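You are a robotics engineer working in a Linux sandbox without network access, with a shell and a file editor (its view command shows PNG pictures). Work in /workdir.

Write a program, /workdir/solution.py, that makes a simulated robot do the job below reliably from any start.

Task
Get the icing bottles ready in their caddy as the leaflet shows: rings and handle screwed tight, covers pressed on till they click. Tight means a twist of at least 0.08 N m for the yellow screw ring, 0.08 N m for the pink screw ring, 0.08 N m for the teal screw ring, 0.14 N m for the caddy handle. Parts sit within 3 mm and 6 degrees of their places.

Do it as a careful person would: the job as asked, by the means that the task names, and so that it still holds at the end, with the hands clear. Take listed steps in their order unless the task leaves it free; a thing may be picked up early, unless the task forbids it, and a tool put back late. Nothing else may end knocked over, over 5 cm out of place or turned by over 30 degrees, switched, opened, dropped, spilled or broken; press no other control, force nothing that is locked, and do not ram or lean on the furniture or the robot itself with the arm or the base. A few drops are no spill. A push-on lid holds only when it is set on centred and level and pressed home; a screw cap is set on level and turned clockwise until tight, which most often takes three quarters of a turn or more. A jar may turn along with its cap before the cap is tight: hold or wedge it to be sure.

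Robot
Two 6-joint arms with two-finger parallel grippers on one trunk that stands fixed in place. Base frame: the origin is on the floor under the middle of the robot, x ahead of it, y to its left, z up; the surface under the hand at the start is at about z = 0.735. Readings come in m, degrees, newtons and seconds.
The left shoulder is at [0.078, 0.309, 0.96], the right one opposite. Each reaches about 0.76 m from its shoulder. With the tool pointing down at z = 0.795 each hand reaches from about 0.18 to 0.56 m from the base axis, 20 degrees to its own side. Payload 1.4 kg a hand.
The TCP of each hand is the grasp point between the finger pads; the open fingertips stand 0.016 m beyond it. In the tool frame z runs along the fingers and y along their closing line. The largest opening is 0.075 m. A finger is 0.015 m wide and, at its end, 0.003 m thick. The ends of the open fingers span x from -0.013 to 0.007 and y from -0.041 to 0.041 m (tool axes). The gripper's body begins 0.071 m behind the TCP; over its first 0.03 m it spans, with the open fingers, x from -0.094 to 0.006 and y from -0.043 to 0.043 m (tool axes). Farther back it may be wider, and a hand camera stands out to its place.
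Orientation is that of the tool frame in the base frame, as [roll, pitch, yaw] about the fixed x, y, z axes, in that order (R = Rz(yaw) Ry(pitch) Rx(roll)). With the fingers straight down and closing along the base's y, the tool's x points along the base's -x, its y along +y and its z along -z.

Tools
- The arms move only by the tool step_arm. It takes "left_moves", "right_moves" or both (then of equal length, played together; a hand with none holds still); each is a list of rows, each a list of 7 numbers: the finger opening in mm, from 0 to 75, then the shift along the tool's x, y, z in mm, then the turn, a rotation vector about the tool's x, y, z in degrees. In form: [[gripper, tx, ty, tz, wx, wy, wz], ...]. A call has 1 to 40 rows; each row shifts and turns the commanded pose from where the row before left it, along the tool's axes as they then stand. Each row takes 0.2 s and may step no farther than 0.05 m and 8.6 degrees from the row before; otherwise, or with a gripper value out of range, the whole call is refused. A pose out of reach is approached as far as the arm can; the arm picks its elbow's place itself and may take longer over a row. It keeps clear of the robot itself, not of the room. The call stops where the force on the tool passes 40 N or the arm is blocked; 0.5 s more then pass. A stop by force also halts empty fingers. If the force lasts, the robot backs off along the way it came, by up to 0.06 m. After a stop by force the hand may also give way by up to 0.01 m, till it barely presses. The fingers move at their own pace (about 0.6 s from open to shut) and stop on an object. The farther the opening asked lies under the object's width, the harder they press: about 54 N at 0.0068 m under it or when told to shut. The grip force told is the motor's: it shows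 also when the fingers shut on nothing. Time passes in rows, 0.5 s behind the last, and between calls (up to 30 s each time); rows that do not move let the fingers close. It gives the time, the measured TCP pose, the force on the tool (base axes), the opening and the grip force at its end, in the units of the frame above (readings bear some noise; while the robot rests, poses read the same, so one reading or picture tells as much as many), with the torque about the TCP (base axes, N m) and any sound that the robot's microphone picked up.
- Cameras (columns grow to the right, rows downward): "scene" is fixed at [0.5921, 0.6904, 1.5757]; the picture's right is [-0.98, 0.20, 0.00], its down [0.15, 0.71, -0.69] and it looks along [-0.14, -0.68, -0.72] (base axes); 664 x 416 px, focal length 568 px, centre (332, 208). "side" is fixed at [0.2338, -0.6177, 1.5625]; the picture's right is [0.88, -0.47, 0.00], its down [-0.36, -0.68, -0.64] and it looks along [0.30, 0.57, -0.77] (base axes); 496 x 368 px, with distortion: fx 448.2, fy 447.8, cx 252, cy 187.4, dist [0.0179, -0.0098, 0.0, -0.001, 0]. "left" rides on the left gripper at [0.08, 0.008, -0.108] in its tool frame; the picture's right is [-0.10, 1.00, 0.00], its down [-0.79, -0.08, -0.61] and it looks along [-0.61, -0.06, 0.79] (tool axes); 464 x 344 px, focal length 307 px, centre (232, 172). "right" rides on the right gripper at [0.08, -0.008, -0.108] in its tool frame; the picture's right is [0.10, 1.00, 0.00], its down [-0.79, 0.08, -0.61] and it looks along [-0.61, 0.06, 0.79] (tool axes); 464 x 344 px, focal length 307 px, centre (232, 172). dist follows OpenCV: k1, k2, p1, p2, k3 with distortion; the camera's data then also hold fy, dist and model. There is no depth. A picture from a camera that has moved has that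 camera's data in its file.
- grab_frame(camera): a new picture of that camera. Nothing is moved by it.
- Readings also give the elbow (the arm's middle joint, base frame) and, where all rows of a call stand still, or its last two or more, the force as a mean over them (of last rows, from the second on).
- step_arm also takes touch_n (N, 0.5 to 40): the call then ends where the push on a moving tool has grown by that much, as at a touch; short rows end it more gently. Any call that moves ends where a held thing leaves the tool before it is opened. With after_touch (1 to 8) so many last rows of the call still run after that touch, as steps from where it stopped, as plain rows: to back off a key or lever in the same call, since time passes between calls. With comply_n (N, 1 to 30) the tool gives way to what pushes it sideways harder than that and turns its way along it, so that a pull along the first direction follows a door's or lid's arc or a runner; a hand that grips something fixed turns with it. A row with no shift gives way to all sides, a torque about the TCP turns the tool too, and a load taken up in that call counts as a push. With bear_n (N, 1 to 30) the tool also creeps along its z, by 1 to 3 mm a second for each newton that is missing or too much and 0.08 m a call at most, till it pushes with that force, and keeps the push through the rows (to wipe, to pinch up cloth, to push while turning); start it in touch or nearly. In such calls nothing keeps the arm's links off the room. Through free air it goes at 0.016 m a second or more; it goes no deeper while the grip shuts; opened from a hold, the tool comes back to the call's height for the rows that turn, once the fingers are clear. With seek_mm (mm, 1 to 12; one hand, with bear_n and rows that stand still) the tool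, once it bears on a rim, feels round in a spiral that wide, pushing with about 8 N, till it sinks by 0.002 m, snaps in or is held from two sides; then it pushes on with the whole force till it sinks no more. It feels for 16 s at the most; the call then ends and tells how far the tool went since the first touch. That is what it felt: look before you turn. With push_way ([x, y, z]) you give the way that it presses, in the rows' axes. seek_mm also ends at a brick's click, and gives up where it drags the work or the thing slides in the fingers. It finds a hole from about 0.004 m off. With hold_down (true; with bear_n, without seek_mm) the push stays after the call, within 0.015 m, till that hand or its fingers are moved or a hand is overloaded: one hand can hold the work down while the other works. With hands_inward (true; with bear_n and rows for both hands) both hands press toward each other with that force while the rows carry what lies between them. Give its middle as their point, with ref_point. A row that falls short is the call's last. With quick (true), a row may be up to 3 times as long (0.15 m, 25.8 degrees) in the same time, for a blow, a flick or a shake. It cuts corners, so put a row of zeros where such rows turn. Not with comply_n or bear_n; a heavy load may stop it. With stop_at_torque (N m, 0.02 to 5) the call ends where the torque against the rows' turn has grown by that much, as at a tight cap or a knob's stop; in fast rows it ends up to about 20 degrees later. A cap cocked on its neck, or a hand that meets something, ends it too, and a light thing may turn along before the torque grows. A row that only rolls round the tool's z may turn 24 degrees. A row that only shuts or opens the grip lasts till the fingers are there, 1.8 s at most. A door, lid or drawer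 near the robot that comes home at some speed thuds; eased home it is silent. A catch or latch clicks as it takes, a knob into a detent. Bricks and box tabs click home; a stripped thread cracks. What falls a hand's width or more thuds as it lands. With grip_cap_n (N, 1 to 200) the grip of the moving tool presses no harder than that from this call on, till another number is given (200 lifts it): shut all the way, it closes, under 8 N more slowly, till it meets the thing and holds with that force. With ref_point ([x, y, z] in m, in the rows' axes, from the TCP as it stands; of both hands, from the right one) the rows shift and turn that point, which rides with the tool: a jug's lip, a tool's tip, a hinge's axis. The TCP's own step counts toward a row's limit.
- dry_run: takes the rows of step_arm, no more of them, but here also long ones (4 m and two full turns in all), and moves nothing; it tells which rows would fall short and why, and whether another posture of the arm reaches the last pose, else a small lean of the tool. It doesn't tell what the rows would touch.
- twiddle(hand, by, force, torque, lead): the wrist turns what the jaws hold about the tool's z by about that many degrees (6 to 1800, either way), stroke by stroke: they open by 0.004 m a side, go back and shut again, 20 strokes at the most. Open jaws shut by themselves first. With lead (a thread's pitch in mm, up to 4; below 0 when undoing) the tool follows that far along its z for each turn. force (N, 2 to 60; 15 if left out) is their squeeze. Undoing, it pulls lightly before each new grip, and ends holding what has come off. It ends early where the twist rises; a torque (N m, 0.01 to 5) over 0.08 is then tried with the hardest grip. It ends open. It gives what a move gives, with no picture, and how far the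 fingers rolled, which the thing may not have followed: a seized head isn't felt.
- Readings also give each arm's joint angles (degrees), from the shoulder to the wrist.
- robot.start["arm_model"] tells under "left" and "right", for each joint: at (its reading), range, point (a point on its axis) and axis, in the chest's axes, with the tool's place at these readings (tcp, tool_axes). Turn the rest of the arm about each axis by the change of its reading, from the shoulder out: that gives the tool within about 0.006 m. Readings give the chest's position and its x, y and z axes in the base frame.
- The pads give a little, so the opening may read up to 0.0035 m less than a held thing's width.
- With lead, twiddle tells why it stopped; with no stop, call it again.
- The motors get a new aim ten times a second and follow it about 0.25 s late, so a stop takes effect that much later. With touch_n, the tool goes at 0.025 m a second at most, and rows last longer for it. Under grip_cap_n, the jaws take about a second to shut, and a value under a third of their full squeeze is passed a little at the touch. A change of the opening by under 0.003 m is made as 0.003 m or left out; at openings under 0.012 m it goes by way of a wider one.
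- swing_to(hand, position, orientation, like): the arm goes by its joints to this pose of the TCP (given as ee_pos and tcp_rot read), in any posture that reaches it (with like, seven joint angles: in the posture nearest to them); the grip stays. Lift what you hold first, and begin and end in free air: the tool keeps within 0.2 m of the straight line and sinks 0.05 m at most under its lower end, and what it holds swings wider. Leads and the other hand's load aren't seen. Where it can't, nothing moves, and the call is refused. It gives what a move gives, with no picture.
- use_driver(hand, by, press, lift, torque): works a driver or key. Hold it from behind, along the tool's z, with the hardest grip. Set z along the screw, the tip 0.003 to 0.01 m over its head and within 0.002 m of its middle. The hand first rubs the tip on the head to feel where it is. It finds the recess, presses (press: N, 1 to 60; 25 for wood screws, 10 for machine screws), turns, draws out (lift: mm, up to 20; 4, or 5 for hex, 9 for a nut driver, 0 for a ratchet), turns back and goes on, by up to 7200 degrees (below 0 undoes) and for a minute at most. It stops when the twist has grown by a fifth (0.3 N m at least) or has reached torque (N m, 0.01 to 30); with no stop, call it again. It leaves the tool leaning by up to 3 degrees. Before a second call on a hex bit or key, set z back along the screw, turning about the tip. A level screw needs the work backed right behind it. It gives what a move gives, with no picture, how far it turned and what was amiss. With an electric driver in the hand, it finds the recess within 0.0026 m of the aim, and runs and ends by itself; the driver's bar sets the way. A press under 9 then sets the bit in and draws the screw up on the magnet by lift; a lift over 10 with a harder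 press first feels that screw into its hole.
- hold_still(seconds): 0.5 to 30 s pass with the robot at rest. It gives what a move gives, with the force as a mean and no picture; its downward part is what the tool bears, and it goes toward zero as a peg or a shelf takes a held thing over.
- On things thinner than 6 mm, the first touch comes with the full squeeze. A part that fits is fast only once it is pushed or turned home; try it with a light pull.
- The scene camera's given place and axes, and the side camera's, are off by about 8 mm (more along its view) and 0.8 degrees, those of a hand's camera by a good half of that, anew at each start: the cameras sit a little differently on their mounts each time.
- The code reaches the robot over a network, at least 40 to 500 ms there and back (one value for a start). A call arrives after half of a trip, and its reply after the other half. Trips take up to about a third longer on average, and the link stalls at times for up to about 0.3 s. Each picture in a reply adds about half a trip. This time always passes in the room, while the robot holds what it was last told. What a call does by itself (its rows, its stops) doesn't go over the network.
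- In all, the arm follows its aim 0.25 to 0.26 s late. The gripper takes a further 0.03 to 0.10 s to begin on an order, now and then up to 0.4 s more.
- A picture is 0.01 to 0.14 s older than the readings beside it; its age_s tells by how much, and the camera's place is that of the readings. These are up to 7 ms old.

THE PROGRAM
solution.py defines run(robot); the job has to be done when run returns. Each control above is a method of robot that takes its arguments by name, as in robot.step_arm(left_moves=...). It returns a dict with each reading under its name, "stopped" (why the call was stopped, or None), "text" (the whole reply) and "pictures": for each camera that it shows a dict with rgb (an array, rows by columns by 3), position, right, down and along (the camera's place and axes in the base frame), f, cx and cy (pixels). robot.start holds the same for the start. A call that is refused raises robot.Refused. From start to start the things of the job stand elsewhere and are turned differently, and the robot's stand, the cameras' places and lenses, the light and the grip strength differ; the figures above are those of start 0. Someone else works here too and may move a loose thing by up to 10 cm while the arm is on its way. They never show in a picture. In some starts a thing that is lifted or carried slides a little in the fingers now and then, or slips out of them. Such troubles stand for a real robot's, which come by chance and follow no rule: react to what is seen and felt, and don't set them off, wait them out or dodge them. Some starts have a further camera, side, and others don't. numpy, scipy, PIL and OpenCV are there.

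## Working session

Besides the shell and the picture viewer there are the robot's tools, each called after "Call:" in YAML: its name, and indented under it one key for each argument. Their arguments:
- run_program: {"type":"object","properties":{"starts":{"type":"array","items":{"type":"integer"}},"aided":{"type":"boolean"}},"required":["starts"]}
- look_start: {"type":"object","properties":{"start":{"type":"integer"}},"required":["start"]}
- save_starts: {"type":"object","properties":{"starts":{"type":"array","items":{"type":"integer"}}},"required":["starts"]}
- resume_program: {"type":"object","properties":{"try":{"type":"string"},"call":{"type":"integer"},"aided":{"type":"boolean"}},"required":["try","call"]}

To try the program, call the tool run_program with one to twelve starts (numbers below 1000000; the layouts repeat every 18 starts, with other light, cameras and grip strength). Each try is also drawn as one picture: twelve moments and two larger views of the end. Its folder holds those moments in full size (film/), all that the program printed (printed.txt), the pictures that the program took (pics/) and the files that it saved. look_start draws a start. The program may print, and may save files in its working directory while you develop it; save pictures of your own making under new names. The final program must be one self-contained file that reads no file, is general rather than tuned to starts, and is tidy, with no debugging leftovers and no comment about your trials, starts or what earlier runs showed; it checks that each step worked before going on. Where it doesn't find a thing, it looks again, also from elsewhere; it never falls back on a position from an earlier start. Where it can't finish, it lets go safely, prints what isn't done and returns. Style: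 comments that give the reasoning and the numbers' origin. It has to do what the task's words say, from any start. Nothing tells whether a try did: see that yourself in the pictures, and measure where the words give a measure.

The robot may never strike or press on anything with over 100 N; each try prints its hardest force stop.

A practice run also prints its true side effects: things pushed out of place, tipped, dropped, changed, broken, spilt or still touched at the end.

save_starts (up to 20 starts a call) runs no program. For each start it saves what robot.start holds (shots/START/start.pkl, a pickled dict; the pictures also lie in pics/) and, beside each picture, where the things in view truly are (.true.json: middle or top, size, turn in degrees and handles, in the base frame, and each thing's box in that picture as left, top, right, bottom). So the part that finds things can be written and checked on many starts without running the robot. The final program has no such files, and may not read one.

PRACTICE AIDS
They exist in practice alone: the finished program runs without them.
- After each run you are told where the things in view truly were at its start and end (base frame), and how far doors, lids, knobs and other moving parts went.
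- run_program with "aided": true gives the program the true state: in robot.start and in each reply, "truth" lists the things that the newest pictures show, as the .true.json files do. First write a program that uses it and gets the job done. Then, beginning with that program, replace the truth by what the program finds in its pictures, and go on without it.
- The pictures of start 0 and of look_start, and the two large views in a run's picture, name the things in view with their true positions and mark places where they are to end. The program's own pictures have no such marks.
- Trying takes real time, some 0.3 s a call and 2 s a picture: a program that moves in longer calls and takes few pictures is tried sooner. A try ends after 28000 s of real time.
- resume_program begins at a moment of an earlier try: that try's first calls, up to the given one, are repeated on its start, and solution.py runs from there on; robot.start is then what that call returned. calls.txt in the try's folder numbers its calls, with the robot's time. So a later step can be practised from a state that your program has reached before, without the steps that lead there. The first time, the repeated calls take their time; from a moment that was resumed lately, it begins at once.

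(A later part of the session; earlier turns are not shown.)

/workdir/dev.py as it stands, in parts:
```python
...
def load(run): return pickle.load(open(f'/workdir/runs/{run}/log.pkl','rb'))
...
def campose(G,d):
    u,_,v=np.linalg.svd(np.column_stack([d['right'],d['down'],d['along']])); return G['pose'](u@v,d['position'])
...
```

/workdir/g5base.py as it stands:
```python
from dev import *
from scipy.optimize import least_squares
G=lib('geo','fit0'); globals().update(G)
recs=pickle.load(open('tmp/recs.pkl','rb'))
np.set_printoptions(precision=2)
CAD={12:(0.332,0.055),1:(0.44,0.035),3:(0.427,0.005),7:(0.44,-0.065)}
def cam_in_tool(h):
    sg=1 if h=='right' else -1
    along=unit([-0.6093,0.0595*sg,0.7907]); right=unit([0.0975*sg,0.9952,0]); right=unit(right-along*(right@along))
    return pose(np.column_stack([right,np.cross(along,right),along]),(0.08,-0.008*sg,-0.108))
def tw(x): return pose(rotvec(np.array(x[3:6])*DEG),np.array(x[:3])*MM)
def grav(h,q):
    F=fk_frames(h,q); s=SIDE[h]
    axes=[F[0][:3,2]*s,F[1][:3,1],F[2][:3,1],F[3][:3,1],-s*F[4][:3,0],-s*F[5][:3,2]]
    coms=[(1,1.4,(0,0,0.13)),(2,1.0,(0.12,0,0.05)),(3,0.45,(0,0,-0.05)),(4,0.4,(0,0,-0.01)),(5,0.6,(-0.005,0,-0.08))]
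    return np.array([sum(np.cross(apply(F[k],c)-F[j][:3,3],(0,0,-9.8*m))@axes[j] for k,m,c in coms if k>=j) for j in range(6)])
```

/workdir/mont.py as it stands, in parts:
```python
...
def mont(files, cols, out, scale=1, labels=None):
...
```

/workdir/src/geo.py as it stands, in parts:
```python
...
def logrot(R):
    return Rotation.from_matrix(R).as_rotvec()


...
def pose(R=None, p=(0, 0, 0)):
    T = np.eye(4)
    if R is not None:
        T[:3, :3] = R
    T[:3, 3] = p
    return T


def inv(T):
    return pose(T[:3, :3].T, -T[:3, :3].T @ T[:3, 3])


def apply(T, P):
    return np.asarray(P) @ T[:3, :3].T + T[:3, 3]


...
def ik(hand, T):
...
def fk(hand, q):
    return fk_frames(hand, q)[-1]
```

View /workdir/tmp/a.png

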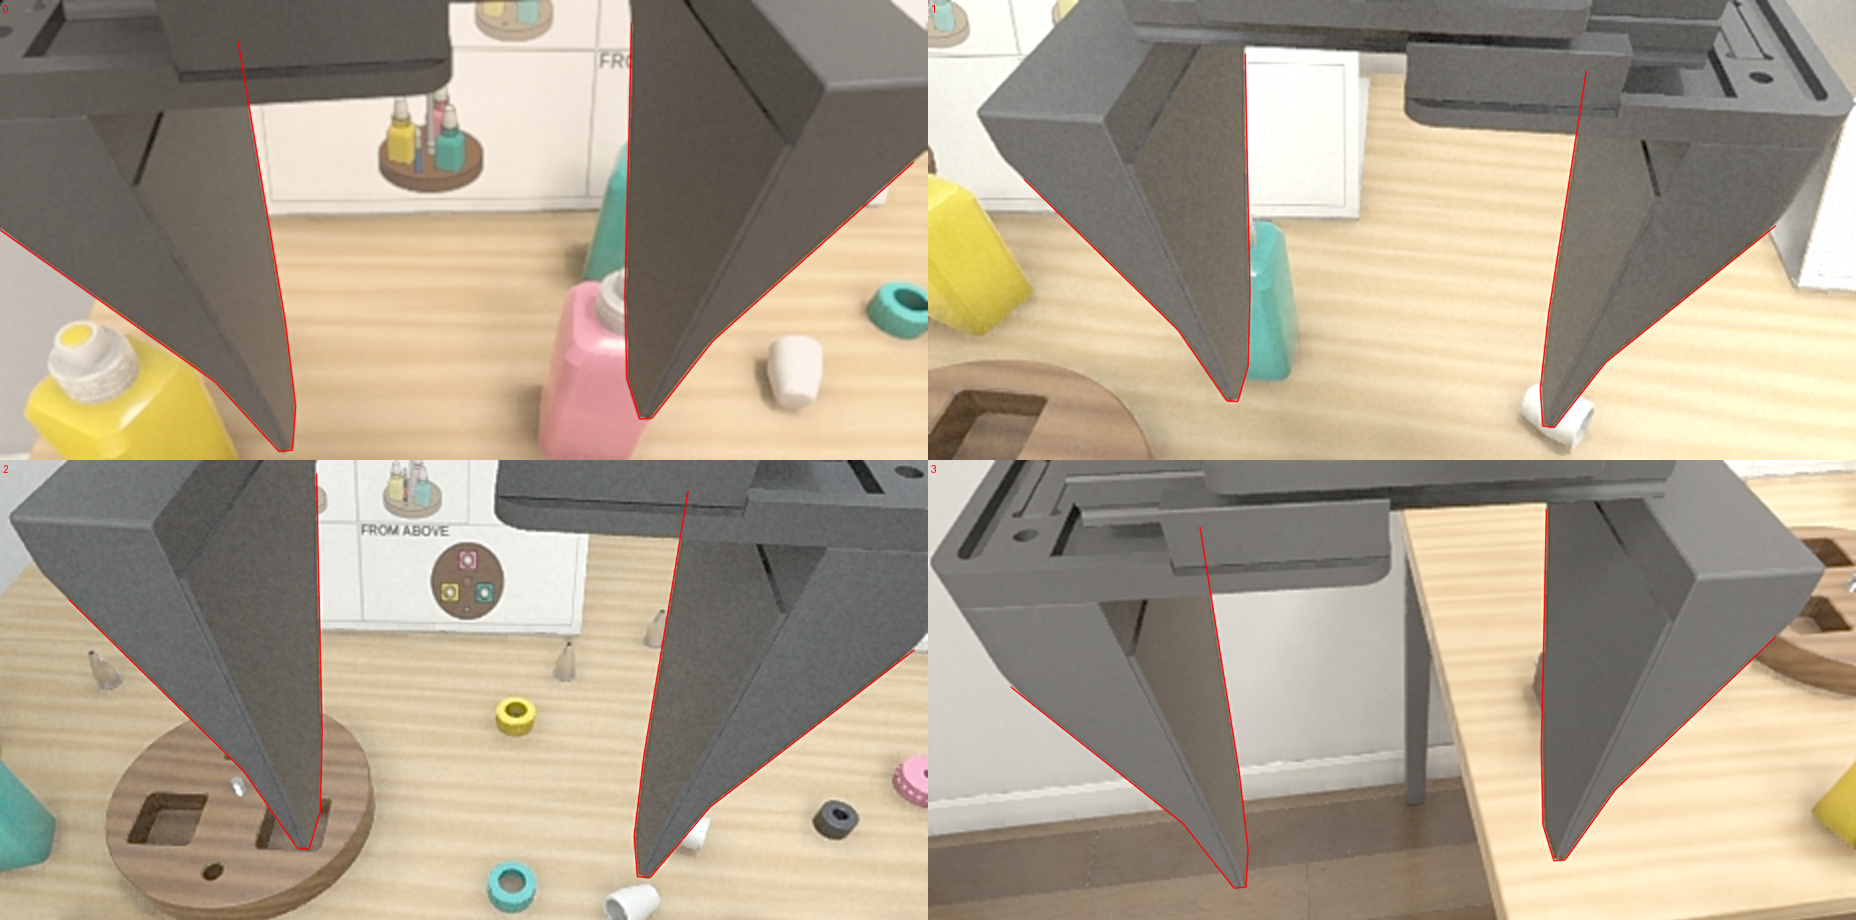

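```bash
cd /workdir && cat g3.py | head -40; cat > g8.py <<'E'
from g5base import *
W,MT=pickle.load(open('tmp/mounts.pkl','rb'))
print(recs[0].keys())
for s in (12,1,3,7):
 st=pickle.load(open(f'shots/{s}/start.pkl','rb'))
 for h in ('left','right'):
  R=[r for r in recs if r['s']==s and r['h']==h and r['tag']=='rand' and r['sc']>0.7]
  M0=inv(pose(Rotation.from_euler('xyz',st[h+'_tcp_rot'],degrees=True).as_matrix(),st[h+'_ee_pos']))@campose(G,st['pictures'][h])
  for r in R:
      r['qq']=ik(h,r['C']@inv(M0)); r['g']=grav(h,r['qq']); r['dir']=np.clip((ik(h,r['cmd'])-r['qq'])/(0.3*DEG),-1,1)
      r['qt']=ik(h,r['true']@inv(MT[s,h]))
  E=np.array([np.degrees(r['qt']-r['qq']) for r in R])
  print(s,h,'mean',E.mean(0),'sd',E.std(0))
  if (s,h) in((12,'left'),(3,'left'),(12,'right'),(1,'left')):
    for r,e in sorted(zip(R,E),key=lambda t:t[0]['g'][5])[::2]:
        print('  ',np.degrees(r['qq']).round(),'err',e,'g',r['g'][3:],'dir',r['dir'].round().astype(int),'%.2f'%r['sc'])
E
python3 g8.py
```

```text
from dev import *
G=lib('geo','fit0'); globals().update(G)
def caddy_shape(p):
    R,H,py,ph,pc,hy,hr,px,py2,sr,st,sh=p
    S=[Piece(lathe([(R,0),(R,H)],96),'any')]
    for at in ((0,py),(-px,-py2),(px,-py2)):
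        S.append(Piece(octagons([(ph,pc,H-1)],at),'dark',UP))
    S.append(Piece(lathe([(hr,H-1)],24,(0,-hy)),'dark',UP))
    S.append(Piece(lathe([(sr,H),(sr,sh),(st,42)],16),'any'))
    return S
def read_pose(r,h):
    return pose(Rotation.from_euler('xyz',r[h+'_tcp_rot'],degrees=True).as_matrix(),r[h+'_ee_pos'])
p=[94,27.5,52,22.8,3.3,68,6.3,45.03,26,3.7,2.2,39.3]
groups=[];cads=[];recs=[]
for s in (12,1,3,7):
  L=load('005_start%d'%s)
  t=[t for t in L[0][2]['truth'] if t['name']=='bottle caddy'][0]
  cad=Frame(pose(rot_z(t['yaw']*DEG),t['centre'][:2]+[0.735]),shape=caddy_shape(p)); cads.append(cad)
  corr={}
  for name,k,r in L:
    if name=='step_arm': last=r
    if name=='note' and k=='cmd': h,cmd=r
    if name=='note' and k=='snap': tag=r
    if name=='grab_frame' and not tag.startswith('open'):
        d=r['pictures'][h]
        C=campose(G,d)
        pic=Picture(d,Frame(C,mm=15,deg=4))
        if h in corr: pic.frame.local=C@corr[h]
        coarse(G,pic,cad,24 if h not in corr else 14); st=fit([(pic,cad)],reaches=(12,10,8,6,4,3,2))
        sc=st[0][4].mean()
        if sc>0.5: corr[h]=inv(C)@pic.frame.local
        recs.append(dict(s=s,h=h,tag=tag,cmd=cmd,read=read_pose(last,h),q=np.radians(np.delete(last[h+'_joint angles'],2)),C=C,fr=pic.frame,sc=sc,force=last[h+'_contact_force'],tq=last[h+'_wrist_torque']))
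        if tag=='rand' and sc>0.5 and len(recs)%3==0: groups.append([(pic,cad)])
def setshape(p):
    S=caddy_shape(p)
    for c in cads: c.shape=S
for r in recs: r['true']=r.pop('fr').local
pickle.dump(recs,open('tmp/recs.pkl','wb'))
print(np.percentile([r['sc'] for r in recs],[1,5,25,50,75]))
dict_keys(['s', 'h', 'tag', 'cmd', 'read', 'q', 'C', 'sc', 'force', 'tq', 'true'])
12 left mean [-0.52 -1.87  2.61 -2.32 -1.95  1.87] sd [0.47 0.67 1.3  1.31 0.35 1.84]
   [ 38.  10. 104.  60.  80. -35.] err [-0.29 -2.22  2.9  -2.71 -1.5   3.4 ] g [ 0.13  0.07 -0.  ] dir [ 0 -1 -1  1 -1  1] 0.85
   [ 33.  11. 108.  54.  80. -36.] err [-0.88 -1.69  2.16 -1.93 -1.99 -0.43] g [ 0.17  0.07 -0.  ] dir [ 1  1 -1 -1 -1  1] 0.86
   [39. 26. 85. 68. 87. -3.] err [-0.73 -2.17  3.53 -3.18 -2.15  2.8 ] g [ 0.02  0.03 -0.  ] dir [ 1 -1  1 -1  1 -1] 0.82
   [ 34.  10.  99.  63.  84. -23.] err [ 0.08 -2.56  3.25 -2.8  -1.7   3.16] g [ 0.16  0.04 -0.  ] dir [-1 -1 -1  1  1  1] 0.84
   [36. 18. 86. 73. 88. -4.] err [ 0.19 -3.01  4.25 -3.69 -1.69  3.04] g [ 0.05  0.02 -0.  ] dir [-1  1 -1  1  1  1] 0.86
   [ 37.  22.  82.  77.  89. -37.] err [-0.52 -2.41  3.68 -3.45 -2.16  3.05] g [-0.06 -0.01 -0.  ] dir [ 0  1 -1  1  1  1] 0.73
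   [ 32.   3. 114.  55.  81. -43.] err [-1.29 -1.57  1.68 -1.54 -2.14 -0.8 ] g [ 0.2   0.06 -0.  ] dir [ 1  1 -1  1 -1 -1] 0.73
   [ 47.  23.  81.  80.  94. -49.] err [-0.17 -1.83  3.08 -2.83 -1.95  3.2 ] g [-0.14 -0.06 -0.  ] dir [ 0 -1  1 -1 -1  1] 0.74
   [ 43.  10. 104.  61.  86. -33.] err [ 0.05 -2.12  2.82 -2.65 -1.62  3.79] g [ 0.11  0.02 -0.  ] dir [ 1  0  1 -1  1 -1] 0.76
   [ 41.  13.  95.  68.  87. -33.] err [ 0.23 -2.36  3.28 -2.95 -1.47  3.6 ] g [ 0.06  0.01 -0.  ] dir [ 1 -1  1  1  1  1] 0.77
   [40. 26. 82. 72. 91. 71.] err [-0.18 -1.97  3.18 -2.96 -1.39  3.41] g [-0.    0.02  0.  ] dir [ 1 -1 -1  1  1  1] 0.90
   [ 24.  -4. 123.  42.  73. -43.] err [-0.96 -1.2   0.85 -0.54 -2.41 -0.3 ] g [0.44 0.12 0.  ] dir [-1 -1  1 -1 -1 -1] 0.86
   [ 35.  11.  96.  66.  83. -53.] err [-0.2  -2.2   2.85 -2.53 -2.03  2.7 ] g [0.16 0.04 0.  ] dir [ 0  1 -1  1  1  1] 0.83
   [ 28.  -3. 114.  54.  84. -27.] err [-1.02 -1.89  1.76 -1.69 -2.36  0.11] g [0.35 0.04 0.  ] dir [ 0  1  1 -1 -1  1] 0.82
   [ 13.  12. 101.  60.  62. -87.] err [-0.64 -1.25  0.89 -0.64 -1.89 -0.05] g [0.15 0.22 0.  ] dir [-1  1 -1  1  1  1] 0.76
   [ 28.  -4. 113.  55.  84. -48.] err [-1.09 -1.99  1.92 -1.58 -2.6  -0.48] g [0.38 0.03 0.  ] dir [-1 -1  1 -1 -1  1] 0.77
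12 right mean [ 0.56 -0.15  0.5  -0.    1.32 -1.71] sd [0.42 0.72 0.9  0.57 0.45 1.33]
   [ 36.  11. 103.  49.  74. -18.] err [ 0.95 -0.65  1.14 -0.28  1.96  0.01] g [ 0.41  0.13 -0.  ] dir [-1 -1  1 -1 -1 -1] 0.90
   [ 45.  25.  85.  63.  76. -41.] err [ 0.48  0.11  0.06  0.37  1.25 -2.68] g [ 0.15  0.1  -0.  ] dir [-1  1 -1 -1 -1  1] 0.90
   [46. 27. 79. 65. 88. 11.] err [ 0.44  0.16  0.4   0.07  1.28 -3.  ] g [ 0.2   0.02 -0.  ] dir [ 0 -1  1 -1 -1  1] 1.05
   [ 48.  19.  89.  60.  83. -22.] err [ 0.57 -0.1   0.64 -0.02  1.12 -2.83] g [ 0.3   0.05 -0.  ] dir [ 1 -1  1 -1  1  1] 0.90
   [54. 42. 63. 71. 88. -6.] err [ 0.25  0.47 -0.07  0.32  1.05 -3.04] g [ 0.07  0.02 -0.  ] dir [-1 -1  1 -1 -1  1] 0.93
   [51. 31. 59. 81. 89. -1.] err [ 0.07  0.    0.72 -0.18  1.23 -2.75] g [ 0.19  0.01 -0.  ] dir [ 1 -1  1  1 -1 -1] 0.96
   [51. 36. 59. 79. 90.  5.] err [ 0.3   0.25  0.39 -0.15  0.76 -3.07] g [ 0.11  0.   -0.  ] dir [-1 -1 -1  1  1  1] 1.01
   [ 49.  24.  89.  60.  87. -22.] err [ 0.09  0.12  0.17  0.22  0.9  -2.75] g [ 0.17  0.02 -0.  ] dir [ 1  1 -1 -1  1  1] 0.97
   [ 55.  36.  67.  76.  90. -45.] err [ 0.35  1.08 -1.22  1.1   1.04 -2.34] g [-0.   -0.02  0.  ] dir [ 0 -1  1 -1 -1 -1] 0.89
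   [ 56.  40.  65.  74.  89. -69.] err [ 0.73  0.1   0.43 -0.21  1.13 -2.34] g [ 0.02 -0.01  0.  ] dir [ 0  1 -1  1  1  1] 0.87
   [ 46.  22.  86.  65.  80. -61.] err [ 0.33 -0.05  0.34  0.08  1.29 -2.31] g [0.16 0.06 0.  ] dir [ 1  1 -1  1 -1 -1] 0.89
   [ 39.  13.  98.  57.  79. -51.] err [ 0.77 -0.89  1.17 -0.12  1.68  0.23] g [0.26 0.07 0.  ] dir [ 0  1 -1 -1 -1 -1] 0.93
   [51. 18. 92. 56. 91. -8.] err [ 0.09 -0.02  0.54 -0.09  0.85 -2.79] g [ 0.32 -0.01  0.  ] dir [ 1  1 -1  1  1 -1] 0.89
   [ 32. -10. 135.  24.  66. -39.] err [ 1.73 -1.05  1.24 -0.44  2.76 -0.02] g [0.73 0.16 0.  ] dir [ 0 -1  1 -1 -1  1] 0.88
   [ 40.  -4. 119.  42.  72. -44.] err [ 1.18 -0.78  1.07 -0.46  2.04  0.  ] g [0.55 0.13 0.  ] dir [ 1  1 -1 -1  1  1] 0.89
   [ 45.  11.  94.  61.  87. -32.] err [ 1.05 -0.61  1.32 -0.3   1.7   0.02] g [0.34 0.01 0.  ] dir [ 0 -1  1 -1 -1 -1] 0.99
   [ 42.  37.  65.  72.  79. -92.] err [ 0.1  -0.07  0.64  0.04  0.61 -2.64] g [0.14 0.07 0.  ] dir [ 0  1  1 -1 -1 -1] 0.85
   [ 30.  -7. 126.  42.  66. -72.] err [ 1.1  -1.4   1.81 -1.02  1.73  0.15] g [0.47 0.17 0.01] dir [ 1 -1  1 -1  1 -1] 0.95
1 left mean [-0.57  1.39 -1.43  2.27  0.81  0.15] sd [0.25 0.72 1.3  0.88 0.33 0.56]
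   [ 44.  33.  71.  67. 100.  82.] err [-0.85  0.93 -0.7   1.6   0.91 -0.25] g [ 0.2  -0.06 -0.  ] dir [ 1  1 -1  1  1  1] 1.03
   [ 42.  29.  78.  64. 100.  76.] err [-0.73  0.73 -0.45  1.82  0.93  0.24] g [ 0.21 -0.06 -0.  ] dir [ 1  1  1 -1  1  1] 1.05
   [35. 25. 84. 61. 90. 19.] err [-0.67  0.62 -0.04  1.18  0.74  0.19] g [ 0.23  0.01 -0.  ] dir [ 1  0 -1  1  1  1] 1.04
   [41. 23. 74. 70. 98. 44.] err [-0.51  0.32  0.34  1.17  1.05  0.38] g [ 0.29 -0.05 -0.  ] dir [ 1  1 -1  1  1  1] 1.10
   [ 30.  14. 103.  47.  86.  -4.] err [-0.84  1.22 -0.7   1.58  0.46 -0.3 ] g [ 0.39  0.03 -0.  ] dir [ 0 -1  1  1  1  1] 0.95
   [ 32.  29.  74.  67.  81. -32.] err [-0.74  0.98 -1.08  1.79  0.91  0.3 ] g [ 0.23  0.06 -0.  ] dir [ 0  1 -1  1 -1 -1] 1.03
   [ 33.  25.  85.  60.  87. -10.] err [-0.35  1.02 -0.65  1.72  1.32  0.68] g [ 0.21  0.02 -0.  ] dir [ 0 -1  1  1 -1 -1] 0.97
   [ 31.  45.  53.  81.  88. -44.] err [-0.67  1.61 -1.83  2.37  0.92  0.98] g [ 0.01 -0.   -0.  ] dir [ 1 -1  1 -1 -1 -1] 0.88
   [ 36.  33.  74.  70.  88. -33.] err [-0.65  1.37 -1.47  2.43  1.16  0.6 ] g [ 0.05 -0.    0.  ] dir [ 1 -1  1 -1 -1 -1] 0.92
   [ 15.  12. 107.  48.  60. -68.] err [-0.62  2.12 -2.55  4.    0.44 -0.72] g [0.29 0.23 0.  ] dir [ 1 -1  1 -1  1 -1] 0.90
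   [ 30.  27.  86.  53.  83. -31.] err [-0.61  1.5  -1.79  2.79  0.91 -0.14] g [0.32 0.05 0.  ] dir [ 1  1 -1 -1 -1  1] 0.94
   [37. 35. 65. 71. 91. -7.] err [-0.01  0.83 -0.65  1.59  1.42  0.55] g [ 0.19 -0.01  0.  ] dir [-1  1 -1  1 -1  1] 1.08
   [39. 35. 70. 68. 91. -8.] err [-0.48  0.5  -0.04  1.31  1.02  0.29] g [ 0.14 -0.01  0.  ] dir [ 0  1 -1  1  1  1] 1.01
   [  7.  -2. 127.  37.  60. -61.] err [-0.63  2.12 -1.74  2.7   0.13 -0.57] g [0.44 0.22 0.  ] dir [ 0 -1  1 -1  1  1] 1.01
   [ 13.  31.  75.  64.  65. -77.] err [-0.32  2.76 -4.06  4.03  0.63 -0.15] g [0.24 0.18 0.  ] dir [-1  1  0  1 -1 -1] 1.06
   [ 23.  -3. 123.  38.  76. -42.] err [-1.05  1.58 -0.94  2.12  0.3  -0.71] g [0.53 0.1  0.  ] dir [-1 -1  1 -1 -1 -1] 0.95
   [ 24.  17.  92.  57.  85. -42.] err [-0.93  1.33 -1.03  1.88  0.4  -0.61] g [0.33 0.02 0.  ] dir [ 1 -1 -1 -1 -1 -1] 0.99
   [ 15.   5. 114.  39.  61. -78.] err [-0.92  1.95 -2.13  3.18  0.14 -0.85] g [0.51 0.2  0.01] dir [ 1  1 -1  1  1 -1] 1.04
1 right mean [-0.27  0.36  0.2   0.46  0.18  0.16] sd [0.21 0.48 0.94 0.69 0.44 0.64]
3 left mean [-0.04 -0.18  0.54  0.14  0.67  1.97] sd [0.63 0.91 1.62 1.3  0.67 1.57]
   [ 12.  33.  79.  62.  58. -68.] err [-0.1   2.02 -3.2   2.92  0.69  0.65] g [ 0.11  0.24 -0.  ] dir [ 0 -1  1 -1 -1  1] 1.14
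   [ 32.  36.  74.  63.  80. -32.] err [0.3  0.01 0.25 0.24 1.05 2.59] g [ 0.16  0.07 -0.  ] dir [ 0 -1  1 -1 -1 -1] 0.90
   [ 36.  27.  83.  61.  84. -12.] err [ 0.04 -0.08  0.3   0.17  0.8   2.73] g [ 0.19  0.05 -0.  ] dir [ 1 -1  1  1  1  1] 0.93
   [ 25.  10. 104.  44.  76. -25.] err [-0.78  0.79 -1.3   1.51 -0.39  0.13] g [ 0.53  0.11 -0.  ] dir [ 1  1 -1  1  1  1] 1.02
   [48. 39. 66. 72. 99. 83.] err [ 0.22 -1.23  2.73 -1.29  0.94  0.94] g [ 0.08 -0.05 -0.  ] dir [ 0 -1  1 -1  1  1] 1.07
   [41. 36. 60. 78. 92. 23.] err [ 0.53 -1.29  2.54 -1.32  1.34  3.72] g [ 0.12 -0.   -0.  ] dir [-1 -1  1  0 -1 -1] 1.09
   [44. 35. 71. 70. 92. 28.] err [ 0.22 -0.96  2.19 -1.1   1.27  3.28] g [ 0.09 -0.   -0.  ] dir [ 0 -1  1 -1  0  1] 1.09
   [ 26.  16. 101.  43.  73. -40.] err [-0.57  0.72 -1.34  1.89 -0.1   0.1 ] g [0.46 0.13 0.  ] dir [ 1  1 -1 -1  1  1] 1.01
   [42. 49. 47. 79. 93. 31.] err [ 0.45 -1.26  2.6  -1.21  1.33  3.54] g [ 0.07 -0.01  0.  ] dir [-1  1 -1 -1 -1  1] 1.10
   [ 34.  28.  83.  54.  83. -30.] err [-0.07 -0.45  0.81  0.01  0.76  2.17] g [0.34 0.05 0.  ] dir [ 1  1 -1 -1 -1  1] 1.02
   [ 24.  -9. 127.  30.  78. -21.] err [-1.74  0.52 -0.69  1.16 -1.28  0.13] g [0.72 0.08 0.  ] dir [ 1 -1  1 -1  1  1] 1.07
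   [ 38.  36.  60.  78.  88. -33.] err [ 0.6  -0.96  1.81 -0.97  1.06  3.  ] g [ 0.12 -0.    0.  ] dir [ 0  1 -1  1  0  1] 1.01
   [45. 42. 55. 80. 93. 16.] err [ 0.44 -1.55  2.98 -1.58  1.45  3.63] g [ 0.07 -0.02  0.  ] dir [ 0  1  1  0 -1  1] 1.05
   [41. 37. 59. 79. 94.  6.] err [ 0.67 -1.    2.16 -1.18  1.31  3.27] g [ 0.08 -0.03  0.  ] dir [-1 -1 -1  1 -1  1] 1.10
   [ 12.  -2. 125.  36.  63. -57.] err [-1.31  1.35 -1.75  2.21 -0.34 -0.07] g [0.5  0.19 0.  ] dir [-1 -1  1 -1 -1 -1] 1.12
   [ 17.  32.  72.  65.  65. -78.] err [ 0.09  1.85 -3.21  2.78  0.42  0.4 ] g [0.24 0.19 0.  ] dir [-1  1 -1  1 -1 -1] 1.10
   [43. 24. 74. 70. 97.  3.] err [ 0.86 -0.88  1.8  -0.86  1.21  3.39] g [ 0.29 -0.06  0.  ] dir [-1 -1  1  0  1 -1] 1.13
   [ 31.  36.  73.  63.  74. -85.] err [ 0.17  0.67 -0.83  1.49  0.56 -0.03] g [0.19 0.11 0.  ] dir [-1 -1  1 -1 -1 -1] 1.11
3 right mean [-0.17  2.87 -3.11  3.92  2.15 -1.32] sd [0.25 0.49 1.21 0.75 0.22 0.38]
7 left mean [-0.03 -0.89  2.06 -1.29  0.12 -0.24] sd [0.36 0.48 1.04 0.81 0.37 0.45]
7 right mean [-1.01  2.04 -1.89  2.67  0.01 -0.24] sd [0.35 0.66 1.11 0.67 0.41 0.47]
```

```bash
cd /workdir && cat > g9.py <<'E'
from g5base import *
W,MT=pickle.load(open('tmp/mounts.pkl','rb'))
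ims=[];lab=[]
for s in (12,1,3,7):
 st=pickle.load(open(f'shots/{s}/start.pkl','rb'))
 for h in ('left','right'):
  R=[r for r in recs if r['s']==s and r['h']==h and r['tag']=='rand' and r['sc']>0.7]
  M0=inv(pose(Rotation.from_euler('xyz',st[h+'_tcp_rot'],degrees=True).as_matrix(),st[h+'_ee_pos']))@campose(G,st['pictures'][h])
  for r in R:
      r['qq']=ik(h,r['C']@inv(M0)); r['g']=grav(h,r['qq']); r['dir']=np.clip((ik(h,r['cmd'])-r['qq'])/(0.3*DEG),-1,1)
  c=np.r_[CAD[s],0.76]; n=len(R)
  def res(x,prior=True):
    out=[]
    for i,r in enumerate(R):
        q=r['qq']+x[:6]*DEG-x[6:12]*DEG*r['dir']+x[18:24]*DEG*r['g']; q[5]+=x[24+i]*DEG
        T=pose(p=c)@tw(x[12:18])@pose(p=-c)@fk(h,q)@MT[s,h]
        E=T@inv(r['true'])
        out.append(np.r_[(apply(E,c)-c)/MM,logrot(E[:3,:3])/DEG*3])
    out=np.array(out)
    return np.r_[out.ravel()/0.5,x[:6]/3,x[6:12]/0.3,x[12:15]/1.5,x[15:17]/0.05,x[17]/0.3,x[18:24]/0.5,x[24:]/3] if prior else out
  x=least_squares(res,np.zeros(24+n)).x; o=res(x,False)
  print(s,h,'rms',o.std(0)/[1,1,1,3,3,3],'off',x[:6],'b',x[6:12],'\n    world',x[12:18],'g',x[18:24],'roll sd',x[24:].std().round(2))
  im=np.full((400,400,3),255,'uint8'); cv2.line(im,(200,0),(200,400),(200,200,200)); cv2.line(im,(0,200),(400,200),(200,200,200))
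  for r,e in zip(R,x[24:]):
      T=fk(h,r['qq']); cv2.putText(im,'%.1f'%e,(int(200+T[2,1]*500),int(200-T[2,0]*280)),0,0.38,(255,0,0) if e>0 else (0,0,255))
  ims.append(im); lab.append(f'{s} {h}  right=y.up up=x.up')
mont(ims,4,'tmp/a.png',1,lab)
E
python3 g9.py
```

```text
12 left rms [1.03 0.92 0.63 0.21 0.37 0.15] off [ 0.   -0.7   2.58 -2.21 -2.09  3.11] b [ 0.17  0.05  0.01  0.05  0.13 -0.02] 
    world [-4.18  7.91  0.17  0.13 -0.18 -0.76] g [-0.    0.07 -0.42  1.25  0.41 -0.  ] roll sd 1.25
12 right rms [0.83 0.64 0.44 0.16 0.17 0.08] off [-0.03 -1.84  0.24 -0.3   0.93 -2.89] b [ 0.16  0.07 -0.01  0.07  0.13  0.06] 
    world [ 0.67  4.2   0.06 -0.07 -0.04 -0.65] g [0.   0.13 0.25 0.45 0.52 0.  ] roll sd 0.96
1 left rms [1.17 0.82 0.57 0.16 0.21 0.12] off [-0.25  0.03  0.18  1.46  0.8   1.37] b [ 0.13  0.08 -0.02  0.13  0.1   0.02] 
    world [ 4.79  0.08  0.29  0.13 -0.14 -0.93] g [ 0.    0.03  0.03  0.63 -1.08 -0.  ] roll sd 0.38
1 right rms [1.28 0.84 0.79 0.23 0.29 0.1 ] off [-0.33  0.33 -0.17  0.13  0.03  0.48] b [0.2  0.1  0.01 0.16 0.26 0.05] 
    world [-0.08 -1.29  1.63 -0.15 -0.17  0.32] g [-0.    0.03  0.06  0.45 -1.1  -0.  ] roll sd 0.49
3 left rms [0.74 0.96 0.55 0.21 0.22 0.11] off [ 0.74  0.26 -0.91 -0.08  0.91  4.13] b [ 0.13  0.07 -0.    0.06  0.08 -0.01] 
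    world [-0.32  6.05  1.8   0.11 -0.17 -1.46] g [ 0.    0.04  0.1   0.43 -0.68 -0.  ] roll sd 1.04
3 right rms [0.66 1.1  0.51 0.18 0.15 0.07] off [-0.31  0.56  0.7   3.19  1.97 -1.25] b [ 0.08  0.07 -0.    0.07  0.07  0.02] 
    world [ 6.95  5.16 -2.06 -0.09 -0.13  0.16] g [-0.    0.01 -0.19  0.53 -1.48  0.  ] roll sd 0.29
7 left rms [0.81 0.7  0.79 0.21 0.25 0.1 ] off [-0.34  0.88 -2.   -1.15 -0.45 -0.38] b [ 0.17  0.07 -0.01  0.08  0.22  0.03] 
    world [-4.65  4.49  3.78  0.25 -0.26 -0.01] g [ 0.    0.01  0.4   0.17  0.27 -0.  ] roll sd 0.31
7 right rms [1.2  0.78 0.57 0.21 0.21 0.12] off [-0.72  0.92  0.17  2.28 -0.    0.81] b [0.19 0.12 0.02 0.18 0.18 0.01] 
    world [ 5.59  0.58 -0.99 -0.12 -0.13  0.78] g [ 0.   -0.03 -0.1   0.45 -0.04 -0.  ] roll sd 0.25
```

View /workdir/tmp/a.png

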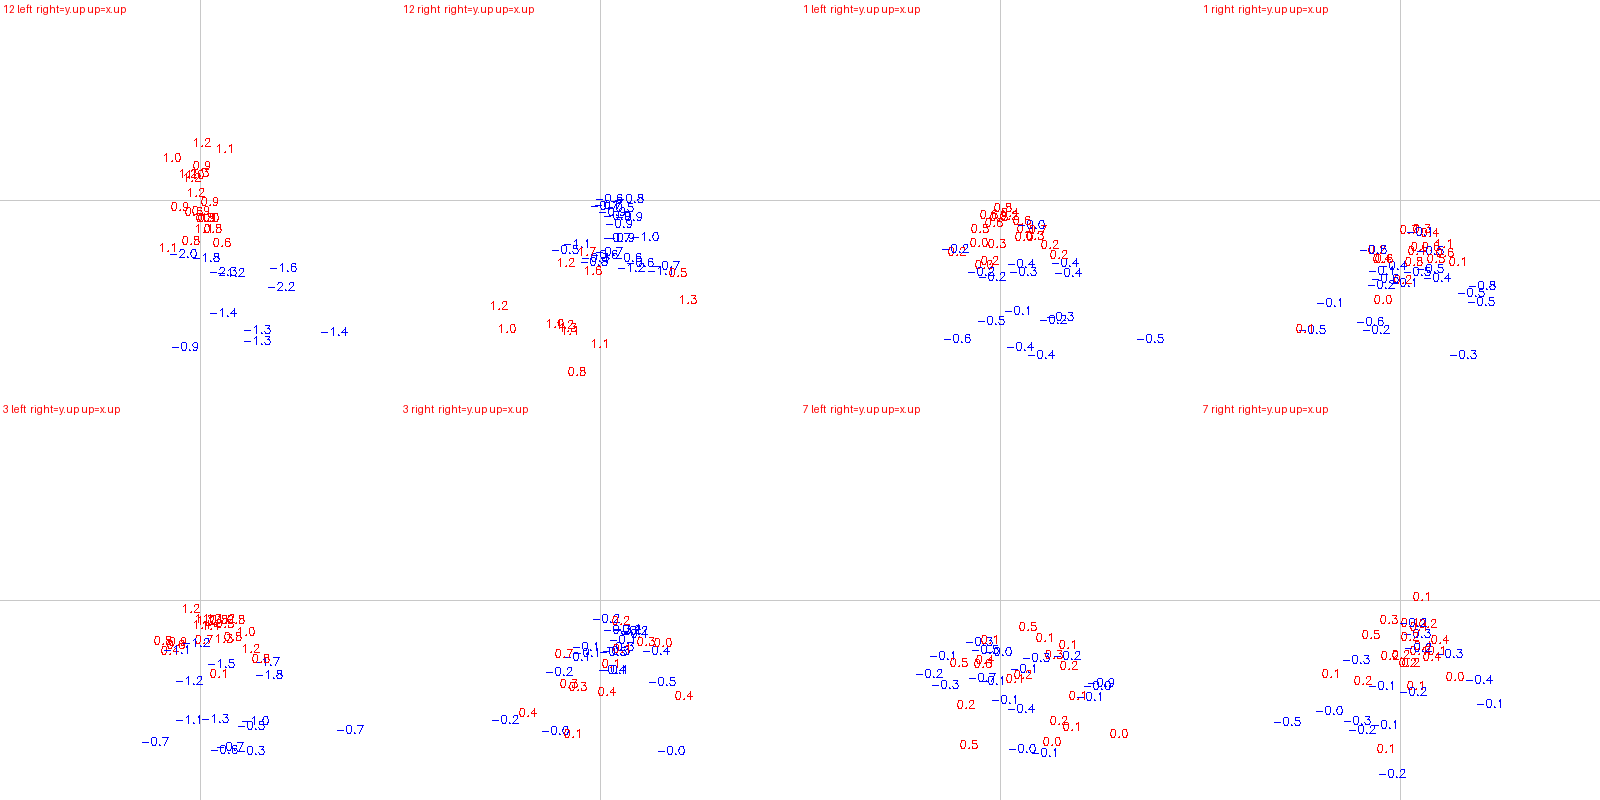

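```bash
cd /workdir && cat > g10.py <<'E'
from g5base import *
W,MT=pickle.load(open('tmp/mounts.pkl','rb'))
np.set_printoptions(precision=1,suppress=True)
for s in (12,1,3,7):
 st=pickle.load(open(f'shots/{s}/start.pkl','rb'))
 for h in ('left','right'):
  R=[r for r in recs if r['s']==s and r['h']==h and r['tag']=='rand' and r['sc']>0.7]
  M0=inv(pose(Rotation.from_euler('xyz',st[h+'_tcp_rot'],degrees=True).as_matrix(),st[h+'_ee_pos']))@campose(G,st['pictures'][h])
  rows=[]
  for r in R:
      P=r['C']@inv(M0); T=r['true']@inv(MT[s,h]); q=ik(h,P)
      rows.append(np.r_[np.degrees(q),P[:3,3]*100,(T[:3,3]-P[:3,3])*1000,(inv(P)@T)[:3,3]*1000,logrot(T[:3,:3]@P[:3,:3].T)/DEG,logrot(P[:3,:3].T@T[:3,:3])/DEG,np.degrees(np.arccos(-P[2,2]))])
  A=np.array(rows)
  print(s,h,'pos base',A[:,9:12].mean(0),A[:,9:12].std(0),'tool',A[:,12:15].mean(0),A[:,12:15].std(0),'| rot base',A[:,15:18].mean(0),A[:,15:18].std(0),'tool',A[:,18:21].mean(0),A[:,18:21].std(0))
  if (s,h) in((12,'left'),(3,'left')):
      for a in A[np.argsort(A[:,-1])]: print('   tilt %2d'%a[-1],a[:6].round().astype(int),a[6:9].round().astype(int),'p',a[9:12],'rot',a[15:18],a[18:21])
E
python3 g10.py
```

```text
12 left pos base [-3.9 -1.9 -1.1] [2.8 1.6 2.6] tool [-0.6 -4.2  1.2] [1.9 2.9 2.5] | rot base [-2.5 -0.2  2.2] [0.3 0.4 1.6] tool [ 0.6 -2.2 -2.2] [1.  0.8 1.5]
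   tilt  1 [40 26 82 72 91 71] [32  3 94] p [-1.4 -3.6 -0.7] rot [-2.3 -0.4  3.6] [ 2.1  0.8 -3.6]
   tilt  1 [ 37  22  82  77  89 -37] [34 12 96] p [-5.5 -2.4 -3.7] rot [-3.  -0.4  3.6] [ 0.5 -3.  -3.5]
   tilt  3 [ 37  19  91  68  87 -46] [34 12 94] p [-5.9 -1.4 -2.5] rot [-2.3 -0.2  3.3] [-0.  -2.4 -3.3]
   tilt  3 [36 18 86 73 88 -4] [32 11 97] p [-7.4 -4.9 -2.4] rot [-2.9 -0.8  2.7] [ 1.6 -2.5 -2.7]
   tilt  3 [39 26 85 68 87 -3] [32  7 93] p [-4.2 -1.7 -2.2] rot [-2.8  0.2  3.4] [ 2.  -2.  -3.4]
   tilt  4 [ 36  29  74  82  89 -21] [34 11 96] p [-5.6 -5.4 -3.8] rot [-2.7 -0.7  3.6] [ 1.1 -2.8 -3.4]
   tilt  4 [ 41  13  95  68  87 -33] [30 11 95] p [-8.  -3.4 -2.7] rot [-2.5 -0.2  3.2] [ 0.2 -2.5 -3.3]
   tilt  4 [ 35  25  81  71  87 -39] [37 11 95] p [-5.9 -1.9 -2.3] rot [-2.4 -0.2  3.3] [ 0.2 -2.4 -3.3]
   tilt  4 [39 24 89 63 90  2] [33  8 92] p [-4.7 -2.8 -1.6] rot [-2.8 -0.3  3.3] [ 1.8 -2.  -3.4]
   tilt  4 [ 49  30  78  76  91 -35] [31  6 93] p [-6.1 -1.8 -4.1] rot [-2.4  0.6  3.6] [ 1.1 -2.4 -3.5]
   tilt  4 [ 47  25  78  80  94 -72] [34  7 97] p [-6.9 -1.6 -4.5] rot [-2.6  0.3  3.6] [-0.7 -2.5 -3.7]
   tilt  5 [ 49  32  70  82  93 -59] [34  5 95] p [-4.9 -1.5 -4.9] rot [-2.4  0.8  3.8] [ 0.3 -2.7 -3.7]
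   tilt  6 [ 47  23  81  80  94 -49] [32  9 96] p [-7.  -1.6 -4.9] rot [-2.5  0.1  3.5] [ 0.2 -2.5 -3.5]
   tilt  6 [ 43  10 104  61  86 -33] [29 11 93] p [-7.6 -3.2 -2.1] rot [-2.6  0.2  3.5] [ 0.4 -2.5 -3.6]
   tilt  6 [ 33  13  88  74  85 -45] [34 14 99] p [-6.4 -4.1 -1.9] rot [-2.8 -0.1  2.8] [ 0.1 -2.8 -2.8]
   tilt  9 [38 34 73 78 83 20] [32  6 93] p [-3.1 -3.8 -2.6] rot [-2.3 -1.1  3.5] [ 2.3 -1.9 -3.1]
   tilt  9 [ 34  10  99  63  84 -23] [32 13 95] p [-7.5 -4.2 -1.2] rot [-2.8 -0.3  2.8] [ 0.8 -2.6 -2.9]
   tilt  9 [ 35  11  96  66  83 -53] [34 13 96] p [-6.6 -2.9 -1.4] rot [-2.8  0.1  2.6] [-0.2 -2.7 -2.6]
   tilt  9 [32 37 72 78 83 55] [35  5 92] p [ 0.1 -3.3 -0.9] rot [-1.6 -0.5  3.6] [ 2.2  0.3 -3.2]
   tilt 11 [34 37 74 78 83 34] [33  6 91] p [-0.8 -1.1 -2.8] rot [-2.1 -0.9  4. ] [ 2.9 -0.9 -3.5]
   tilt 11 [ 38  10 104  60  80 -35] [30 11 93] p [-5.7 -1.9 -1.1] rot [-2.4  0.   3.4] [ 0.1 -2.5 -3.3]
   tilt 12 [ 33  11 108  54  80 -36] [32 13 91] p [-1.9  0.2 -0.5] rot [-2.4 -0.3  0.2] [ 0.6 -2.4 -0.1]
   tilt 12 [ 32   3 114  55  81 -43] [30 15 92] p [-0.4  0.8 -0. ] rot [-2.5 -0.3  0.2] [ 0.3 -2.5 -0.2]
   tilt 15 [ 36   8 111  47  82 -32] [32 11 91] p [-4.5 -0.9 -0.4] rot [-2.6 -0.  -0.6] [ 1.  -2.5  0.3]
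   tilt 15 [ 28  -3 114  54  84 -27] [31 17 95] p [-1.8 -1.3  0.8] rot [-2.9 -0.5  0.5] [ 1.  -2.7 -0.9]
   tilt 16 [ 28  -4 113  55  84 -48] [32 18 96] p [-2.6 -0.7  0.3] rot [-2.9 -0.4 -0.1] [ 0.2 -2.9 -0.4]
   tilt 20 [ 31  12 105  55  71 -88] [36 11 92] p [-2.8 -0.3  0.7] rot [-2.4  0.4 -0.5] [-0.7 -2.3  0.5]
   tilt 24 [ 24  -4 123  42  73 -43] [32 16 92] p [-1.9 -1.4  2.7] rot [-2.4 -0.  -0.1] [ 0.8 -2.2 -0.3]
   tilt 29 [ 13  12 101  60  62 -87] [39 18 94] p [-1.2 -1.4  4.6] rot [-2.1 -0.6  0.4] [-1.1 -1.9 -0. ]
   tilt 31 [ 14  -7 126  48  61 -76] [31 19 92] p [ 0.3 -0.1  4.3] rot [-1.8 -0.2 -0. ] [-0.3 -1.8  0. ]
   tilt 32 [  6  12 106  59  57 -77] [37 21 92] p [2.1 0.9 3.8] rot [-1.9 -0.5  0.8] [-0.6 -2.  -0.4]
   tilt 32 [ 14 -12 129  48  61 -88] [31 19 93] p [0.3 1.3 4.4] rot [-2.1  0.  -0.4] [-0.4 -2.1  0.1]
12 right pos base [-0.4 -2.1 -1.9] [2.9 1.3 0.8] tool [ 1.8 -0.1  1.2] [1.5 3.3 0.8] | rot base [-1.2 -0.9  2. ] [0.2 0.3 1.2] tool [ 0.6  1.  -2.2] [0.5 0.3 1. ]
1 left pos base [-0.1  7.2 -3.1] [1.5 1.5 0.9] tool [4.3 4.  1.8] [4.2 3.1 1.4] | rot base [1.7 1.4 0.8] [0.4 0.7 0.4] tool [-0.3  1.6 -1. ] [1.5 0.8 0.3]
1 right pos base [-0.6 -3.6 -3.8] [1.2 1.1 1.2] tool [ 2.9 -1.9  2.8] [1.9 2.3 1.6] | rot base [-0.7  0.6 -0.5] [0.3 0.4 0.6] tool [0.1 0.5 0.5] [0.8 0.5 0.5]
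3 left pos base [-1.7  2.1 -1.1] [2.3 2.2 1. ] tool [ 2.5 -0.1  0.3] [1.5 2.9 1.5] | rot base [0.5 0.2 2. ] [0.4 0.9 1.2] tool [-0.3  0.2 -2.1] [0.8 0.6 1. ]
   tilt  3 [33 45 50 81 90 34] [41  4 94] p [ 0.7 -0.5 -1.3] rot [ 0.8 -0.4  3.3] [-0.9 -0.5 -3.3]
   tilt  4 [42 49 47 79 93 31] [38 -1 92] p [-3.   0.2 -1.8] rot [ 0.8 -0.8  3.2] [-1.2 -0.6 -3.1]
   tilt  4 [44 35 71 70 92 28] [34  1 93] p [-2.3  2.3 -3.2] rot [ 0.7 -0.7  3.1] [-1.2 -0.5 -3.1]
   tilt  4 [ 40  32  73  70  88 -33] [38  6 93] p [-4.4  1.3 -0.7] rot [ 0.8 -0.4  2.8] [-0.8  0.7 -2.8]
   tilt  4 [38 34 66 77 94 61] [37  3 95] p [ 0.7  1.2 -2.1] rot [ 0.7 -0.3  3.4] [-0.8 -0.6 -3.4]
   tilt  4 [45 42 55 80 93 16] [36  0 95] p [-3.4  1.1 -1.9] rot [ 0.6 -1.1  3.3] [-1.3 -0.6 -3.2]
   tilt  5 [41 37 59 79 94  6] [37  4 96] p [-4.2 -0.8 -2.4] rot [ 0.6 -0.9  2.7] [-1.2 -0.2 -2.6]
   tilt  5 [ 38  36  60  78  88 -33] [39  6 96] p [-4.8 -0.2 -0.9] rot [ 0.5 -0.5  2.5] [-0.9  0.4 -2.4]
   tilt  5 [ 35  44  51  81  86 -44] [43  7 95] p [-3.4  1.7 -0.8] rot [ 0.5 -0.2  3.4] [-0.6  0.4 -3.4]
   tilt  5 [41 36 60 78 92 23] [36  2 96] p [-3.7 -0.1 -2.3] rot [ 0.6 -0.8  3.3] [-1.1 -0.6 -3.2]
   tilt  8 [42 37 67 69 93 -6] [38  3 93] p [-3.1  1.3 -1.2] rot [ 0.5 -1.   3.2] [-1.5 -0.  -3.1]
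   tilt  8 [35 39 53 80 93  3] [41  6 97] p [-2.9 -0.7 -0.9] rot [ 0.5 -0.6  3. ] [-1.2 -0.1 -2.9]
   tilt  8 [42 27 81 63 92  5] [35  4 93] p [-3.1  0.1 -1.5] rot [ 0.4 -0.4  3.5] [-1.1  0.  -3.4]
   tilt  9 [40 36 62 73 88 -8] [38  3 95] p [-3.7  1.1 -1.1] rot [ 0.5 -0.3  2.9] [-1.   0.1 -2.8]
   tilt  9 [48 39 66 72 99 83] [35 -4 91] p [-2.5  4.3 -3.3] rot [ 0.6 -0.6  0.8] [-0.3 -0.9 -0.7]
   tilt  9 [38 27 81 62 90 20] [36  4 93] p [-2.1  1.3 -1.8] rot [ 0.4 -0.3  3.1] [-0.9 -0.3 -3. ]
   tilt 10 [ 36  35  68  72  81 -33] [39  6 93] p [-4.3  1.  -1.3] rot [1.2 0.2 2.8] [-0.7  0.9 -2.8]
   tilt 10 [ 36  27  83  61  84 -12] [37  7 92] p [-2.   1.5 -0.7] rot [0.7 0.3 2.8] [-0.7  0.5 -2.7]
   tilt 11 [ 47  33  75  65 100  77] [35 -3 91] p [-2.4  4.  -2.2] rot [ 0.3 -0.5  0.7] [-0.2 -0.6 -0.6]
   tilt 11 [41 27 80 62 95 -1] [37  5 94] p [-5.1 -1.4 -0.9] rot [ 0.2 -0.3  3.1] [-1.   0.2 -3. ]
   tilt 12 [ 32  36  74  63  80 -32] [41  7 90] p [-3.2  1.1 -1. ] rot [1.1 0.4 2.4] [-0.6  1.  -2.4]
   tilt 13 [ 28  19  90  58  85 -22] [39 13 94] p [ 2.2  3.9 -0.1] rot [0.3 0.2 0.5] [-0.1  0.3 -0.5]
   tilt 14 [43 24 74 70 97  3] [35  5 98] p [-5.6 -1.4 -2.4] rot [ 0.1 -0.6  2.7] [-1.  -0.1 -2.6]
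   tilt 14 [ 28  19  89  58  85 -43] [41 13 95] p [ 2.1  4.4 -1.1] rot [0.2 0.3 0.2] [ 0.1  0.3 -0.2]
   tilt 16 [ 34  28  83  54  83 -30] [41  7 91] p [-3.   3.6 -0.8] rot [0.5 0.4 2.3] [-0.5  0.7 -2.3]
   tilt 17 [ 31  36  73  63  74 -85] [45  6 91] p [-2.5  1.9 -1.7] rot [ 1.2  0.8 -0.1] [ 1.3  0.7 -0.2]
   tilt 17 [ 34  13 103  47  86  -4] [35 10 92] p [ 1.   5.  -0.6] rot [-0.1  0.3  0.8] [-0.   0.1 -0.9]
   tilt 25 [ 26  16 101  43  73 -40] [40 11 92] p [0.3 3.7 0.8] rot [0.4 1.2 0.6] [ 0.6  0.9 -1. ]
   tilt 26 [ 25  10 104  44  76 -25] [38 12 94] p [1.6 3.5 0.8] rot [0.1 1.1 0.8] [ 0.4  0.7 -1.1]
   tilt 26 [ 17  32  72  65  65 -78] [48 14 94] p [1.  0.2 0.3] rot [0.8 1.4 0.3] [ 1.2  0.7 -0.9]
   tilt 27 [ 27  -2 121  38  73 -43] [34 14 92] p [ 0.3  7.  -0.4] rot [-0.   1.3  1.3] [ 0.5  0.5 -1.7]
   tilt 32 [ 12  33  79  62  58 -68] [46 16 91] p [ 1.4  2.3 -0.7] rot [1.1 1.9 0.7] [ 1.1  1.2 -1.6]
   tilt 32 [ 19  13 106  47  60 -68] [39 13 91] p [0.2 5.1 0.4] rot [1.  1.8 0.7] [ 1.2  1.  -1.5]
   tilt 33 [ 24  -9 127  30  78 -21] [34 16 93] p [ 1.3  5.6 -0. ] rot [-0.7  1.4  1.2] [ 0.6  0.5 -1.8]
   tilt 33 [ 20   7 112  40  64 -79] [40 14 93] p [-0.2  4.4 -0.8] rot [0.3 1.7 0.7] [ 1.2  0.2 -1.4]
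   tilt 33 [ 12  -2 125  36  63 -57] [36 19 91] p [1.6 6.  0.1] rot [0.1 1.8 1.1] [ 0.8  0.7 -1.8]
3 right pos base [ 1.4 -9.5 -6.3] [1.4 2.1 1.1] tool [ 3.7 -6.7  5. ] [5.9 4.3 1.7] | rot base [-4.   1.5  0.7] [0.4 0.4 0.5] tool [ 1.6  2.5 -1.1] [2.4 1.8 0.7]
7 left pos base [-1.5  2.2 -2.7] [1.5 1.5 1.5] tool [ 3.5 -0.1  1.6] [1.1 1.5 1.9] | rot base [ 0.  -0.3 -0.2] [0.3 0.3 0.4] tool [-0.1 -0.2  0.2] [0.3 0.3 0.3]
7 right pos base [ 0.3 -7.5 -4.7] [1.5 1.5 1.6] tool [ 4.3 -5.2  3.3] [4.6 2.4 1.5] | rot base [-1.3  2.3 -0.8] [0.5 0.5 0.3] tool [-0.   1.8  0.9] [1.8 0.9 0.4]
```

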